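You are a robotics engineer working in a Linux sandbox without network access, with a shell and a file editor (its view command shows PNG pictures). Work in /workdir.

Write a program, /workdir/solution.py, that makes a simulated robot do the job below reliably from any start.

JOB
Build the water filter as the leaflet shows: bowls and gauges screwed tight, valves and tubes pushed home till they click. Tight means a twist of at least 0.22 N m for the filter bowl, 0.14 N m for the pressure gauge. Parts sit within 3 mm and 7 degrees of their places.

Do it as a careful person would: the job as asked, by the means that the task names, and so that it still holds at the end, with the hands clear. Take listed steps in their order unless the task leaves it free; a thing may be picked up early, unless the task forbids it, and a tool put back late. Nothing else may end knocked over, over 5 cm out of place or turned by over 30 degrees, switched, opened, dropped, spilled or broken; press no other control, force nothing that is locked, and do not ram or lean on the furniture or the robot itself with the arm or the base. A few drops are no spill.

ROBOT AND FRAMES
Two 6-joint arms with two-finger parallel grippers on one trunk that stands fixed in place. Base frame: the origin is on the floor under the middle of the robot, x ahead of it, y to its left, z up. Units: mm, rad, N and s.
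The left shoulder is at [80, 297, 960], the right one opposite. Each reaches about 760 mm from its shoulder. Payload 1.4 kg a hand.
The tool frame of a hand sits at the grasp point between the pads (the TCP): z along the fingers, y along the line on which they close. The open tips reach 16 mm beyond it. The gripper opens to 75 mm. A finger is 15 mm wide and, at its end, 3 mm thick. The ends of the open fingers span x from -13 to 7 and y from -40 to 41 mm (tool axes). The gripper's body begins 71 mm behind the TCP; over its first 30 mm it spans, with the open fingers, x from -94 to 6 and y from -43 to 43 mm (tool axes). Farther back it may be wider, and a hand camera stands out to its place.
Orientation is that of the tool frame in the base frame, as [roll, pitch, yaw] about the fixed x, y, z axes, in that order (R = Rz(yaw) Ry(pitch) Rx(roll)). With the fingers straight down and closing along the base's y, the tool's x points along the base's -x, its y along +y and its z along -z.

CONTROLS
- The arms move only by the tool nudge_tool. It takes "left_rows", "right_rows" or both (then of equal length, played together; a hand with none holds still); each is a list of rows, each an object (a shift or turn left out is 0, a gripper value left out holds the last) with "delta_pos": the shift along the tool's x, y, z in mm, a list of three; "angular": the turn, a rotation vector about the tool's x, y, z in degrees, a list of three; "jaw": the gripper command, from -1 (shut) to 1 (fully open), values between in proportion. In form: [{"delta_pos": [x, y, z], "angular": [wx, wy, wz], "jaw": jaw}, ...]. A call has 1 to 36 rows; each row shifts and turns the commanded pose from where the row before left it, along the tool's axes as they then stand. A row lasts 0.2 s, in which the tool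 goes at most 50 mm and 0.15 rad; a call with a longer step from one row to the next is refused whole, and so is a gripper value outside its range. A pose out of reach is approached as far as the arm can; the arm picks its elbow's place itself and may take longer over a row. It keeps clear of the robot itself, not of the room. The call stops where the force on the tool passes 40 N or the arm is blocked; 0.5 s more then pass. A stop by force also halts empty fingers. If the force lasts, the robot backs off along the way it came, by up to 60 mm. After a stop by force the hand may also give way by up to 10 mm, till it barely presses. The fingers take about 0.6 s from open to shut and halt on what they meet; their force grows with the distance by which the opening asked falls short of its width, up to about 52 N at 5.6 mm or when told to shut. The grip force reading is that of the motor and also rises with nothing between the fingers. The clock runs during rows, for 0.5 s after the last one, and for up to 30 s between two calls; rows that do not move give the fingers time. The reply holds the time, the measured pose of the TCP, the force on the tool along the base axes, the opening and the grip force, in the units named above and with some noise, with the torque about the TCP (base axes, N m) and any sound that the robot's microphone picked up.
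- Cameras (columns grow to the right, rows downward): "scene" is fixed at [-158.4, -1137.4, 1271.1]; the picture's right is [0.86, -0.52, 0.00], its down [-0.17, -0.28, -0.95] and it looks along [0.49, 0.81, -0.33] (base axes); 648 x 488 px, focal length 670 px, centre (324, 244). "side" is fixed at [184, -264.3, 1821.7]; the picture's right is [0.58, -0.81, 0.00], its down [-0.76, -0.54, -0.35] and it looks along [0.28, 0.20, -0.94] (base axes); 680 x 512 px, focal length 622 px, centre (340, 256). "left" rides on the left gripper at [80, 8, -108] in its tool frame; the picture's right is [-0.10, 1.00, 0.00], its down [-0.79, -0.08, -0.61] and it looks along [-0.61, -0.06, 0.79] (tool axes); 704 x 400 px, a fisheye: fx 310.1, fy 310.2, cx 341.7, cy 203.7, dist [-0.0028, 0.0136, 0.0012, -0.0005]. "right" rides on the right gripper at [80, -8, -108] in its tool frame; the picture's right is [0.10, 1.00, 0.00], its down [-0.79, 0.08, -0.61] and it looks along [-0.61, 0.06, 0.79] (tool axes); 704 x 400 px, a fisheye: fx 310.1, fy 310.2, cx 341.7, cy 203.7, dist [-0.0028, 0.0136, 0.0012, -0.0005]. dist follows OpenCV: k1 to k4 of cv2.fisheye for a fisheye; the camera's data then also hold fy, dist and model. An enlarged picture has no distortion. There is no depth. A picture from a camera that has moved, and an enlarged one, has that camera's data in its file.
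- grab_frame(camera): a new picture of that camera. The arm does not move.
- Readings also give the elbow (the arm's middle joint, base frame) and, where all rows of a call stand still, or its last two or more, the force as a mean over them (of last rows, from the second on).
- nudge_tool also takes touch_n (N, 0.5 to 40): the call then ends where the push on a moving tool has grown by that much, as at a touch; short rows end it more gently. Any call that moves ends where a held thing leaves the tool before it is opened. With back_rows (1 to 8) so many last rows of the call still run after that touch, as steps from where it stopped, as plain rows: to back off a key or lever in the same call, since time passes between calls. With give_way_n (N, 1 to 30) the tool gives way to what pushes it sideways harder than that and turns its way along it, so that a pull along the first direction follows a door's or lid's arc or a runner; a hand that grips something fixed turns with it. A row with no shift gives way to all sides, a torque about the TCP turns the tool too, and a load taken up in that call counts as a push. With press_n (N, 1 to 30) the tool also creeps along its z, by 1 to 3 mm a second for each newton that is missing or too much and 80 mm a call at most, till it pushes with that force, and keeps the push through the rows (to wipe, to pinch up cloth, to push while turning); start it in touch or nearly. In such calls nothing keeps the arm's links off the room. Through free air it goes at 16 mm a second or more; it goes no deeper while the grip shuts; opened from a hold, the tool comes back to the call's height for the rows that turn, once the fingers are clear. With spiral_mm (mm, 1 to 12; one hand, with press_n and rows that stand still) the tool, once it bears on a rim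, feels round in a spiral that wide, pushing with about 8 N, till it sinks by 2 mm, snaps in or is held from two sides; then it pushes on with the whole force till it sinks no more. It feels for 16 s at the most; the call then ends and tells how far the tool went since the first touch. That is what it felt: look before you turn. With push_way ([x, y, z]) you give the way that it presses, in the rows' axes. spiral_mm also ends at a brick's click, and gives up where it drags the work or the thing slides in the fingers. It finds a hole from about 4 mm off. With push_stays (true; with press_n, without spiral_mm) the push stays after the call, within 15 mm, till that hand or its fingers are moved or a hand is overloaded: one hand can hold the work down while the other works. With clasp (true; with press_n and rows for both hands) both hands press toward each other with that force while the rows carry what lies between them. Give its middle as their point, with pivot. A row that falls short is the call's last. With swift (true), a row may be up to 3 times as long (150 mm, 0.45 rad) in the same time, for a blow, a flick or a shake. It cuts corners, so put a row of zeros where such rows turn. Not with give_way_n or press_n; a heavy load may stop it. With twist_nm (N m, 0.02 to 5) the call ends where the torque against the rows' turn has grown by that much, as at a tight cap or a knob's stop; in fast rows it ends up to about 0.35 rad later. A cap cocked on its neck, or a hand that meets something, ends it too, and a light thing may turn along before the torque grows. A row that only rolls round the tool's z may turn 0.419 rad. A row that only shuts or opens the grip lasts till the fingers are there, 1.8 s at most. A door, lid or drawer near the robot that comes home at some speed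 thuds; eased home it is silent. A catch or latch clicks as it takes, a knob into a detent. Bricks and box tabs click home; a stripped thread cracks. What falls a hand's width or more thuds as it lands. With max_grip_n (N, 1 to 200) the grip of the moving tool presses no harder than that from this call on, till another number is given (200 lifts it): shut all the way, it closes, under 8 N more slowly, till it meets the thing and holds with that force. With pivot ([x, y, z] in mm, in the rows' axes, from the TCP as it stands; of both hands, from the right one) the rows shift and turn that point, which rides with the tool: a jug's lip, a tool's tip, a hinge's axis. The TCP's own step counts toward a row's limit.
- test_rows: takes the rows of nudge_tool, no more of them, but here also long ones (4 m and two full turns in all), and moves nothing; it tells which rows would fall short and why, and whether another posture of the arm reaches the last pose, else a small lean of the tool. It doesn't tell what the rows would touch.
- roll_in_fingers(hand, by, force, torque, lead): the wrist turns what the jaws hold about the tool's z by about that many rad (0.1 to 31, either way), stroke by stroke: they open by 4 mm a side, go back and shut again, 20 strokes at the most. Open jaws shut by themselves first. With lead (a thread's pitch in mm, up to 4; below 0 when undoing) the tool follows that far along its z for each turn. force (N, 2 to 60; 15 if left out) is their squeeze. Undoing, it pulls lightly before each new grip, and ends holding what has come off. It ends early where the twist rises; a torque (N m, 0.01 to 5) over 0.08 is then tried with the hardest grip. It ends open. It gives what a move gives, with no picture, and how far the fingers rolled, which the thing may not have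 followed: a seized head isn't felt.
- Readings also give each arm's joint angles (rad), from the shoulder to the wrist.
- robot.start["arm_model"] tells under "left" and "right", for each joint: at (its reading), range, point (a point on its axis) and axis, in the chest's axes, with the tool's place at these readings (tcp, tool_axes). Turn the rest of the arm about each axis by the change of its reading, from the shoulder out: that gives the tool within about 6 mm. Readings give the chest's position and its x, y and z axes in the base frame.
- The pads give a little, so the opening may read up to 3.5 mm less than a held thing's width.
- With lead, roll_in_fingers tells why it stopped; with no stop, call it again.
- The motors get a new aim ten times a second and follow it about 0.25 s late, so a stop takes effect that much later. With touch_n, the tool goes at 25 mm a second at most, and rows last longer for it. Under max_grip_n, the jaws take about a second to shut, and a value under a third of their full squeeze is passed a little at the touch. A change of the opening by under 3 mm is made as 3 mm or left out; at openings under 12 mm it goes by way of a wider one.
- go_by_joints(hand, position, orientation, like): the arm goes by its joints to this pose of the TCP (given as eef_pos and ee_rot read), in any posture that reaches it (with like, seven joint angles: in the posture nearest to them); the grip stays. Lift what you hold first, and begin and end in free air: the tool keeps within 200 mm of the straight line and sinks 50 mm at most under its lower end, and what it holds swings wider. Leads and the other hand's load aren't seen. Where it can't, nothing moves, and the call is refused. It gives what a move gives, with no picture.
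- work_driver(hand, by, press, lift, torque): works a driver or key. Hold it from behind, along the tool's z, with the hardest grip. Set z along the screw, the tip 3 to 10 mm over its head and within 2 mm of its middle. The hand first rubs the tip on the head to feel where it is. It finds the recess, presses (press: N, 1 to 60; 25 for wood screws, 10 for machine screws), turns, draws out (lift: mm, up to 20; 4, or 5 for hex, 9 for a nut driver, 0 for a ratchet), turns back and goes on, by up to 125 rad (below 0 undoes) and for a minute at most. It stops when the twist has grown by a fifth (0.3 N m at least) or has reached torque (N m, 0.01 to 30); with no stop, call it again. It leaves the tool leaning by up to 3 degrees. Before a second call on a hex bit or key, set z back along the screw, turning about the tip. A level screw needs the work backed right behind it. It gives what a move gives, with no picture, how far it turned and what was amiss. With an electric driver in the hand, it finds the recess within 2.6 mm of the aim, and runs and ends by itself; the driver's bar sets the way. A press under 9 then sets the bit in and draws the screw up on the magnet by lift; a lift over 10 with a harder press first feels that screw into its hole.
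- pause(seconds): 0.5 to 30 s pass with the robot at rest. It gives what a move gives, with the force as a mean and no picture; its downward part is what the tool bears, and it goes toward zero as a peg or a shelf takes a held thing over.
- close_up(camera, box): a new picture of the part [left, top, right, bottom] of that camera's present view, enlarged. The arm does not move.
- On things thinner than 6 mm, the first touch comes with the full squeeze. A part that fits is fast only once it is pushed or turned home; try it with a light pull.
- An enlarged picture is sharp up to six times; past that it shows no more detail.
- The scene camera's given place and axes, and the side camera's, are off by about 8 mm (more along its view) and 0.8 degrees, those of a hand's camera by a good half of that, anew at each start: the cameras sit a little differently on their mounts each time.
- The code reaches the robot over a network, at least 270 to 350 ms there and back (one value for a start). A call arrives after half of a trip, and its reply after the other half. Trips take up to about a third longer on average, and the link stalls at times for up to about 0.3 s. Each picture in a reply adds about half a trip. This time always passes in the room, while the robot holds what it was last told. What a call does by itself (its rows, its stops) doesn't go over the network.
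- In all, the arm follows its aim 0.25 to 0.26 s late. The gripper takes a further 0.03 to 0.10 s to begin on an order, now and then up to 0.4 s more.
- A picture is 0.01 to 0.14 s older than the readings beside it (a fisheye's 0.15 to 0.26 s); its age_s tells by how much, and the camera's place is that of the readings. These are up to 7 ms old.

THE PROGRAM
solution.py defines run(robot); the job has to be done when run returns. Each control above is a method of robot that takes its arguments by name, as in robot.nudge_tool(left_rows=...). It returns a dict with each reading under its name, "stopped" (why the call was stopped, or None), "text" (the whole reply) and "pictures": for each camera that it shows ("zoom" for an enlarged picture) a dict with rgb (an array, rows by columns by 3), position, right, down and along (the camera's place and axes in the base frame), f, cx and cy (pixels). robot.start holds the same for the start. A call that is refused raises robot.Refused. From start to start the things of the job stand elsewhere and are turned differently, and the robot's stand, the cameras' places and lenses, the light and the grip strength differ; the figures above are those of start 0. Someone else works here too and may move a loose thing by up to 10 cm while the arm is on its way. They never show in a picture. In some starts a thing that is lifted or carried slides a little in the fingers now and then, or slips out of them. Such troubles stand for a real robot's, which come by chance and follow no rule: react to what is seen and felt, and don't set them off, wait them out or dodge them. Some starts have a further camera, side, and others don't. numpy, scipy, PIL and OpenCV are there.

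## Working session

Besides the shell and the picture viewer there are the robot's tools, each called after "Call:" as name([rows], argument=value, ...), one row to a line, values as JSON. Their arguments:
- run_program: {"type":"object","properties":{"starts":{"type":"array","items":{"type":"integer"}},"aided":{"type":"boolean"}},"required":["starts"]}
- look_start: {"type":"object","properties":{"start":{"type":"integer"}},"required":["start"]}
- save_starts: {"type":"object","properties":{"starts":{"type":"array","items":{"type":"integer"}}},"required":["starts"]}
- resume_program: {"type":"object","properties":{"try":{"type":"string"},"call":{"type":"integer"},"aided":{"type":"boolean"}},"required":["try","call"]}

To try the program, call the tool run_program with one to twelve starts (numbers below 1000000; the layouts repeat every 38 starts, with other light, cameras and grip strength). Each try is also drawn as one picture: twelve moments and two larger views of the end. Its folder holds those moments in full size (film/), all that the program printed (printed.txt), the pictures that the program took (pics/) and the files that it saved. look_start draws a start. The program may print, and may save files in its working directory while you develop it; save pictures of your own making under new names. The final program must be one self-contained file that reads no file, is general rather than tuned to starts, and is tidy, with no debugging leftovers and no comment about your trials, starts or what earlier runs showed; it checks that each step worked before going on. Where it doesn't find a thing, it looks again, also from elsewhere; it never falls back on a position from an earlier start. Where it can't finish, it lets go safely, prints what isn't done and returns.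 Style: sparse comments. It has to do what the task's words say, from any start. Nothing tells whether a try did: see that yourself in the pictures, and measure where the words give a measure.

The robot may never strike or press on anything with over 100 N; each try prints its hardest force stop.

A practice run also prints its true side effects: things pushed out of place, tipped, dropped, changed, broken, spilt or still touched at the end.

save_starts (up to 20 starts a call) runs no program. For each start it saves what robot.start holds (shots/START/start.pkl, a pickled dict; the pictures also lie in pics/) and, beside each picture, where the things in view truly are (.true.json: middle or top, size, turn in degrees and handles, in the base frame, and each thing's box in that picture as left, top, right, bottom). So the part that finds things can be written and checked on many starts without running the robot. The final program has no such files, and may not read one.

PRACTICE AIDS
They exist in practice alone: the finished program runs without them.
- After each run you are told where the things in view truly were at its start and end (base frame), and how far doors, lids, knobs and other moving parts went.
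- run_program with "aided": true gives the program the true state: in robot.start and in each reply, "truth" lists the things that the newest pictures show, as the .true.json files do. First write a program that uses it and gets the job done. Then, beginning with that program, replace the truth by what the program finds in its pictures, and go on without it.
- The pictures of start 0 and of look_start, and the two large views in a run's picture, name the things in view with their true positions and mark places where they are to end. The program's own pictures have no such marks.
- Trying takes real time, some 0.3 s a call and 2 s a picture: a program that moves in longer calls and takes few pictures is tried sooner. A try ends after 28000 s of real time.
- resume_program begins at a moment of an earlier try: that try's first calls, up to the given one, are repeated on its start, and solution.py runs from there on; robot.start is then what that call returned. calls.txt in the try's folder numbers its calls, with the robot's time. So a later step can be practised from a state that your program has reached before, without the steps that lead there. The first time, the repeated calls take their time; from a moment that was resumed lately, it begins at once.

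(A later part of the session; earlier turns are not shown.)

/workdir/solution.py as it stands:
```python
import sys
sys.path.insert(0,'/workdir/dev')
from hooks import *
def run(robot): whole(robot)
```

```bash
cd /workdir; cp bak/solution_084.py solution.py; diff bak/solution_084.py solution.py && echo same; wc -l solution.py; python3 -m py_compile solution.py && echo ok; cat dev/build.sh; head -60 solution.py
```

```text
same
2012 solution.py
ok
#!/bin/bash
cat /workdir/dev/p[0-8]*.py > /workdir/solution.py; wc -l /workdir/solution.py
"""Builds the water filter: gaskets, cartridges, bowls, gauges, valves, tubes. Units are mm, rad and N."""
import collections
import contextlib
import copy
import functools
import itertools

import cv2
import numpy as np
from scipy.spatial import ConvexHull
from scipy.spatial.transform import Rotation

DEG = np.pi / 180
X, Y, Z = np.eye(3)
BENCH_X, BENCH_Y = (-255, 295), (-550, 550)


class Trouble(Exception):
    """A step did not work out; the caller looks again and retries."""


class HeldBack(Trouble):
    """A move that should have been free has met something."""


# ---------------------------------------------------------------- poses

def unit(v):
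    v = np.asarray(v, float)
    return v / np.maximum(np.linalg.norm(v, axis=-1, keepdims=True), 1e-12)


def norm(v):
    return np.linalg.norm(v, axis=-1)


def wrap(a):
    return (a + np.pi) % (2 * np.pi) - np.pi


def shift(x=0.0, y=0.0, z=0.0):
    p = np.stack(np.broadcast_arrays(x, y, z), -1)
    T = np.tile(np.eye(4), p.shape[:-1] + (1, 1))
    T[..., :3, 3] = p
    return T


def turn(axis, a):
    a = np.asarray(a, float)
    i, j = (axis + 1) % 3, (axis + 2) % 3
    T = np.tile(np.eye(4), a.shape + (1, 1))
    T[..., i, i] = T[..., j, j] = np.cos(a)
    T[..., j, i], T[..., i, j] = np.sin(a), -np.sin(a)
    return T


def rx(a):
    return turn(0, a)
```

```bash
cd /workdir; grep -n "open(\|truth\|imwrite\|pickle\|\.save(\|np.load\|import \|start [0-9]\|run 0" solution.py; echo ---; grep -n "#" solution.py | head -100; ls; ls runs 2>/dev/null | tail
```

```text
2:import collections
3:import contextlib
4:import copy
5:import functools
6:import itertools
8:import cv2
9:import numpy as np
10:from scipy.spatial import ConvexHull
11:from scipy.spatial.transform import Rotation
---
26:# ---------------------------------------------------------------- poses
108:# ---------------------------------------------------------------- shapes
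110:# log(red / green), log(blue / green), log(brightness)
245:# ---------------------------------------------------------------- seeing
276:    # between like paints any step will do
445:                # all edges may also seem a little swollen or shrunk
455:# ---------------------------------------------------------------- arm geometry
459:# the elbow stays bent: a nearly straight arm aims badly
511:# ---------------------------------------------------------------- the things, in the manifold's frame (z = 0 on the bench)
623:# ---------------------------------------------------------------- the hand
625:# z, back edge x, inner and outer y beyond the half opening
674:# ---------------------------------------------------------------- one arm
727:    # ---- where it is
788:        # the picture's place keeps a steady offset from the readings, unless the arm was still moving
810:    # ---- moving
814:        # aims out of reach are drawn in toward the shoulder
829:            # the aim is only known by the lag that friction allows, and each move lands a little at random
887:        # wrist joints that friction would hold are left alone, and the big joints make up for them
893:        # the joints of a stretched arm have farther to go, and get more time
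920:# ---------------------------------------------------------------- finding things and ways
1047:    # ---- ways
1129:    # ---- seeing
1314:# ---------------------------------------------------------------- choosing grasps
1407:            # a ring squashes in the grip, and the fingertips must not meet its rack as they follow
1420:        # a push should be straight and short; a tube seen end-on and a ring seen edge-on are hard to place
1515:        # a ring that hangs on its neck is not taken off but set right, and can be turned in the fingers there
1530:                # onward[n][k]: the least cost from resting at place k, with n more moves at most
1559:# ---------------------------------------------------------------- handling
1630:            # a stretched arm sags under its load, so a small rise tells only of a part in a fitting
1676:        # a poor fit is tried more widely, and a long part also well down between the pads
1711:        # a part that has slid unseen meets the bench early
1738:# ---------------------------------------------------------------- the job
1740:# where to try a fitting, in turn: along the camera's line of sight, which is known least well, and across it
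1743:# pitch, grip force, and the rise of the twist (N m) that counts as tight
1896:                # a gauge's case and a valve's glossy flank hardly stand out against the deck
1913:                # either end of a tube may go in; the nearer one suits the wrist
__pycache__
bak
dev
lm.py
mont.py
pics
runs
shots
solution.py
start0
tab.py
084_start140
084_start141
084_start142
084_start143
084_start144
084_start145
084_start146
084_start147
085_start139
085_start143
```

```bash
cd /workdir; cat dev/p[0-8]*.py | diff - solution.py && echo "equals dev build"; ls runs/084_start136; for d in runs/084_start1*; do echo "== $d"; cat $d/printed.txt; done; find runs/084_start136 -name "*.py" | head
```

```text
equals dev build
calls.txt
film
film.png
pics
printed.txt
solution.py
== runs/084_start136
The water filter is built.
== runs/084_start137
Trying again: the gasket slipped out of the fingers.
Trying again: the gauge is not as it was.
The water filter is built.
== runs/084_start138
Trying again: the polishing cartridge has slid in the fingers.
Trying again: the bowl has slid in the fingers.
The water filter is built.
== runs/084_start139
Trying again: the gauge does not get tight.
Trying again: the gauge does not come up.
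The water filter is built.
== runs/084_start140
Trying again: the hand is held back.
The water filter is built.
== runs/084_start141
The water filter is built.
== runs/084_start142
The water filter is built.
== runs/084_start143
Trying again: the part could not be lined up.
Trying again: the gauge is not as it was.
Trying again: the gauge slipped out of the fingers.
Trying again: no gauge can be taken.
Trying again: no gauge can be taken.
Trying again: no gauge can be taken.
Trying again: the outlet valve is not as it was.
The water filter is built.
== runs/084_start144
Trying again: the gauge is not as it was.
The water filter is built.
== runs/084_start145
The water filter is built.
== runs/084_start146
The water filter is built.
== runs/084_start147
The water filter is built.
runs/084_start136/solution.py
```

```bash
cd /workdir; sed -n 1738,2012p solution.py
```

```text
# ---------------------------------------------------------------- the job

# where to try a fitting, in turn: along the camera's line of sight, which is known least well, and across it
TRIES = [spot for r, first in ((1.3, 0), (2.4, 0), (1.3, 0.5), (3.2, 0.5))
         for spot in [(0, 0)] * 2 + [(1.2 * r * np.cos(a), r * np.sin(a)) for a in (first + np.array([0, 3, 1, 4, 2, 5])) * 60 * DEG]]
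# pitch, grip force, and the rise of the twist (N m) that counts as tight
THREADS = {BOWL: (3.0, 28.0, 0.26), GAUGE: (1.67, 20.0, 0.16)}


class Job(Hands):
    """Puts each part into its seat."""

    def __init__(self, robot):
        super().__init__(robot)
        self.steps = steps()

    def level_ring(self, arm, top):
        """Whether the hand can hold its ring level over a neck. If not, the ring's low side is set on the neck to turn it in the fingers."""
        grasp, angles = inv(arm.load[1]), np.outer(np.arange(13) * 3 * DEG, [1, -1]).ravel()
        poses = motion(np.outer(angles, np.r_[0, 0, 0, (top @ grasp)[:3, 1]]), top[:3, 3]) @ top
        heights = 5 + 28 * abs(angles)
        q = arm.joints(shift(z=heights) @ poses @ grasp)
        best = np.argmax((slack(q) > 0.03 + 0.1 * (angles != 0)) & (self.room(arm, q) > -2))
        if best == 0 or not self.at_neck(arm):
            return True
        point, aside = arm.load[1][:3, 3], -7 * unit(poses[best, :2, 2])
        arm.settle(shift(z=heights[best]) @ poses[best] @ grasp, 4.0, point, 4.0)
        arm.hop(shift(*aside, -2) @ poses[best] @ grasp, point, (heights[best] + 2) * Z, free=False)
        arm.line(shift(z=7) @ arm.T, 5.0)
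        self.measure_grip(arm)
        return False

    def poise(self, arm, seat, goal):
        """Lines the held part up just over its fitting."""
        if seat.kind is GASKET:
            for above in range(9, -1, -3):
                if self.squashed(arm):
                    arm.line(shift(z=seat.entry + above) @ goal @ inv(arm.load[1]), 6.0)
                    arm.play([arm.command] * 2)
            if self.at_neck(arm) and arm.squeeze < 15:
                arm.grip(25.0)
            any(self.level_ring(arm, shift(z=seat.entry) @ goal) for _ in range(4))
            return self.align(arm, shift(z=seat.entry + 4.5) @ goal, rise=4.0)
        arm.settle(shift(z=seat.lift) @ goal @ inv(arm.load[1]), 4.0)
        self.check_grip(arm)
        if seat.kind is BOWL:
            self.align(arm, shift(z=seat.lift - 5) @ goal, 2.2)
        self.align(arm, shift(z=seat.entry + 7) @ goal)

    def enter(self, arm, seat, goal):
        """Lowers the held part into its fitting; where it lands on the rim, it is tried a little aside."""
        depth, ring, look = min(seat.entry - seat.free, 7), seat.kind is GASKET, True
        inside = seat.entry - 0.55 * depth
        for count, (along, across) in enumerate(TRIES, 1):
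            if look:
                self.poise(arm, seat, goal)
            sight = unit((goal - arm.camera(arm.x))[:3, 3] * [1, 1, 0])
            aim = shift(*(along * sight + across * np.cross(Z, sight) + (seat.entry - depth - 2) * Z)) @ goal
            arm.hop(aim @ inv(arm.load[1]), arm.load[1][:3, 3], (depth + 8) * Z, free=False)
            look = ring or count % 8 == 0 or (self.held(arm) - goal)[2, 3] < inside
            if look:
                arm.relax()
                seen = self.look_over(arm, goal[:3, 3]) or not ring or self.measure_grip(arm)
                off = between(goal, self.held(arm))
                raised = off[2] + seat.kind.solids[0].r * norm(off[3:5])
                if seen and off[2] < inside and raised < seat.entry - 1.5 - ring and norm(off[:2]) < 7 and norm(off[3:5]) < (8 + 5 * ring) * DEG:
                    return
                arm.line(shift(z=seat.entry + 4 - off[2]) @ arm.T, 5.0)
                if ring:
                    self.measure_grip(arm)
        raise Trouble(f'the {seat.kind.name} does not go in')

    def push(self, arm, force):
        """Bears straight down on the held part, and eases off again."""
        lead, ramp = arm.lead(arm.q, arm.load[1][:3, 3], force), np.linspace(0, 1, int(force / 3) + 3)
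        return arm.play([arm.q + u * lead for u in (*ramp[1:], 1, 1, 1, *ramp[-2::-1], 0)], free=False)

    def fit_gasket(self, arm, seat, goal):
        self.enter(arm, seat, goal)
        self.lower(arm, goal, seat.drop - 2)
        self.let_go(arm)

    def fit_cartridge(self, arm, seat, goal):
        self.enter(arm, seat, goal)
        self.lower(arm, goal, -3)
        self.push(arm, 6.0)
        self.let_go(arm)

    def fit_plug(self, arm, seat, goal):
        """A valve or a tube is pushed ever harder till it clicks."""
        self.enter(arm, seat, goal)
        clicks = arm.clicks
        self.lower(arm, goal, seat.free - 1)
        for force in (6, 12, 17, 22, 27, 32, 36):
            self.push(arm, force)
            if arm.clicks > clicks:
                seat.begun.fast = True
                return self.let_go(arm)
        raise Trouble(f'the {seat.kind.name} does not click')

    def fit_threaded(self, arm, seat, goal):
        self.enter(arm, seat, goal)
        self.lower(arm, goal, seat.free - 1)
        self.let_go(arm)
        seat.begun.T, seat.strokes = shift(z=seat.free) @ seat.T, []

    def tighten(self, seat, part):
        """Takes a new hold of a part that stands on its thread, and screws it down."""
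        arm, grasp, angle = Planner(self, part).wrench(part.T)
        self.use(arm)
        self.travel(arm, arm.joints(part.T @ grasp @ shift(z=-STANDOFF)), part.kind.widths.min() + SPARE + 2)
        self.fix(arm, self.look_seat(arm, part), part.centre)
        self.reach_in(arm, part.T @ grasp)
        tight, needed = 0, THREADS[part.kind][2]
        for _ in np.arange(0, 6.5, angle / (2 * np.pi)):
            turns, twist = self.stroke(arm, seat, grasp, angle)
            tight += turns > 2.4 and twist > np.median([t for n, t in seat.strokes if n <= 2.4]) + needed
            if tight == 2:
                arm.line(arm.T @ shift(z=-STANDOFF))
                return arm
            arm.follow([arm.joints(part.T @ rz(-a) @ grasp) for a in np.linspace(angle, 0, 7)[1:]], 30.0)
            arm.settle(part.T @ grasp, 2.0)
        raise Trouble(f'the {part.kind.name} does not get tight')

    def stroke(self, arm, seat, grasp, angle):
        """Grips, turns and opens again; the pads slip once the part is well tight. Returns the turns so far and the twist."""
        part, (pitch, force, _), turns = seat.begun, THREADS[seat.kind], seat.turns + angle / (2 * np.pi)
        axis = apply(inv(grasp), grasp[2, 3] * Z)
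        arm.grip(force * np.clip(1 + 0.3 * (turns - 3.6), 1, 1.5))
        if abs(arm.gap - part.kind.widths.min()) > 6:
            raise Trouble(f'the fingers missed the {part.kind.name}')
        way = [arm.joints(shift(z=-pitch * a / (2 * np.pi)) @ part.T @ rz(-a) @ grasp) for a in np.linspace(0, angle, 7)[1:]]
        aims = [q + arm.lead(q, axis, 2.5) for q in arm.paced(way, 20.0)]
        stopped = arm.play([*aims, aims[-1]], free=False)
        twist = arm.twist(axis)
        arm.relax()
        arm.relax(part.kind.widths.min() + SPARE + 2)
        if stopped:
            raise Trouble(f'the hand was stopped while turning the {part.kind.name}')
        part.T = shift(z=-min(pitch * angle / (2 * np.pi), part.T[2, 3] - seat.T[2, 3])) @ part.T
        seat.strokes.append((turns, twist))
        return turns, twist

    def look_seat(self, arm, part):
        ends = [(0, np.clip(part.centre[1] + y, -180, 180), DECK) for y in (-110, 110)]
        return arm.look(np.vstack([corners(part.centre, part.radius + 10), ends]))

    def check(self, arm, seat, part, high=0.0):
        """Whether the part is seen in its seat, or up to so high above it. If not, it is noted as it was seen, or as lost."""
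        seen = None
        for turn in range(4):
            part.T = shift(z=high / 2) @ seat.T
            if turn or norm(arm.T[:3, 3] - part.centre) > 200:
                self.face(arm, part.centre, 240, 0.3 + turn)
            view = self.look_seat(arm, part)
            if self.fix(arm, view, part.centre):
                view.contrast, prior = 0.01, spread([2.5, 2.5, 2.5 + high / 3], 0.5 if part.fast else 3) * (1 if turn < 2 else 8)
                fit = view.fit([part], self.bodies(part) + arm.own(), part.centre, spun(prior, part.kind, part.T))
                # a gauge's case and a valve's glossy flank hardly stand out against the deck
                if fit.share > (0.35 if part.kind in [GAUGE, *VALVES] else 0.55) and fit.count > 25:
                    seen, rise = motion(fit.step, part.centre) @ part.T, np.clip(fit.step[2], -high / 2, high / 2)
                    if norm(fit.step[:3] - rise * Z) < 3 and norm(fit.step[3:]) < 6 * DEG:
                        part.T = shift(z=rise) @ part.T
                        return True
        part.home, part.T = seat.T, seen
        return False

    def choose(self, seat):
        """A part for the seat and its next move; where none can be taken as it lies, one is drawn in and there is no move yet."""
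        self.survey()
        loose = [p for p in self.placed(seat.kind) if not p.fitted]
        others = [s for step in self.steps for s in step if s.kind is seat.kind and not s.part]
        free = [p for p in loose if seat.holds(p.T)] or [p for p in loose if not any(s.holds(p.T) for s in others)]
        for part in sorted(free, key=lambda p: norm(p.centre - seat.T[:3, 3])):
            if part.kind in TUBES and abs(part.T[2, 2]) < 0.5 and part.T[0, 2] < 0:
                # either end of a tube may go in; the nearer one suits the wrist
                part.T = part.T @ shift(z=part.kind.height) @ rx(np.pi)
            with contextlib.suppress(Trouble):
                return part, Planner(self, part).plan(seat)
        if not free or seat.holds(free[0].T):
            raise Trouble(f'no {seat.kind.name} can be taken')
        part = free[self.rng.integers(len(free))]
        if self.refresh(self.arms[int(part.centre[1] < 0)], part):
            self.draw_in(part)
        return part, None

    def place(self, seat):
        """Takes a part to the seat, by way of rests on the bench if need be. Returns the arm that did it."""
        fit = (self.fit_gasket if seat.kind is GASKET else self.fit_cartridge if seat.kind in CARTRIDGES
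               else self.fit_threaded if seat.kind in THREADS else self.fit_plug)
        for _ in range(8):
            part, move = self.choose(seat)
            if move and self.refresh(move.arm, part):
                move = Planner(self, part).plan(seat)
                self.take(move.arm, part, move.grip, move.heading)
                if move.last:
                    seat.begun = part
                    if not self.at_neck(move.arm):
                        self.bring(move.arm, shift(z=seat.lift) @ move.goal)
                    fit(move.arm, seat, move.goal)
                    return move.arm
                self.put_down(move.arm, move.goal)
        raise Trouble('too many moves')

    def stays(self, arm, seat):
        """Whether an earlier try has left a part at the seat that need not be taken out again."""
        part, threaded = seat.begun, seat.kind in THREADS
        if not part or not seat.holds(part.home if part.T is None else part.T):
            return False
        sound = part.fast or (seat.turns < 6 if threaded else seat.kind not in VALVES + TUBES)
        return self.check(arm, seat, part, seat.free * threaded) and sound

    def fill(self, seat):
        arm = self.arms[int(seat.T[1, 3] < 0)]
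        if not self.stays(arm, seat):
            arm = self.place(seat)
        if seat.kind in THREADS:
            arm = self.tighten(seat, seat.begun)
        if not self.check(arm, seat, seat.begun):
            raise Trouble(f'the {seat.kind.name} is not in its seat')
        seat.part, seat.begun.fitted = seat.begun, True
        for arm in self.arms:
            arm.snags = []

    def withdraw(self):
        """Puts down what a hand holds, and takes the hands off the work."""
        for arm in self.arms:
            arm.snags.append(arm.T)
            for _ in range(3):
                with contextlib.suppress(Trouble, self.robot.Refused):
                    if arm.load and self.at_neck(arm):
                        self.let_go(arm)
                    if arm.load:
                        arm.relax()
                        self.lift(arm)
                        self.put_down(arm, Planner(self, arm.load[0]).spare(arm))
            with contextlib.suppress(Trouble, self.robot.Refused):
                if not arm.load:
                    self.back_off(arm)

    def attempt(self, work, *arguments):
        try:
            work(*arguments)
            return True
        except (Trouble, self.robot.Refused) as trouble:
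            print(f'Trying again: {trouble}.')
            self.withdraw()
            return False

    def build(self):
        if not all(any(self.attempt(self.calibrate, arm) for _ in range(3)) for arm in self.arms):
            return
        self.survey()
        self.find_furniture()
        self.surveyed = True
        for step in self.steps:
            for _, seat, _ in itertools.product(range(4), step, range(2)):
                if not seat.part:
                    self.attempt(self.fill, seat)
            if not all(seat.part for seat in step):
                return

    def park(self):
        for arm in self.arms:
            if arm.load:
                self.let_go(arm)
            self.travel(arm, self.rest_pose(arm))


def run(robot):
    job = Job(robot)
    job.build()
    any(job.attempt(job.park) for _ in range(3))
    left = [seat.kind.name for step in job.steps for seat in step if not seat.part]
    print('Not fitted: ' + ', '.join(left) + '.' if left else 'The water filter is built.')
```

```bash
cd /workdir; for d in runs/084_start1*; do cmp -s $d/solution.py solution.py && echo "$d identical" || echo "$d DIFFERS"; done
```

```text
runs/084_start136 identical
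runs/084_start137 identical
runs/084_start138 identical
runs/084_start139 identical
runs/084_start140 identical
runs/084_start141 identical
runs/084_start142 identical
runs/084_start143 identical
runs/084_start144 identical
runs/084_start145 identical
runs/084_start146 identical
runs/084_start147 identical
```

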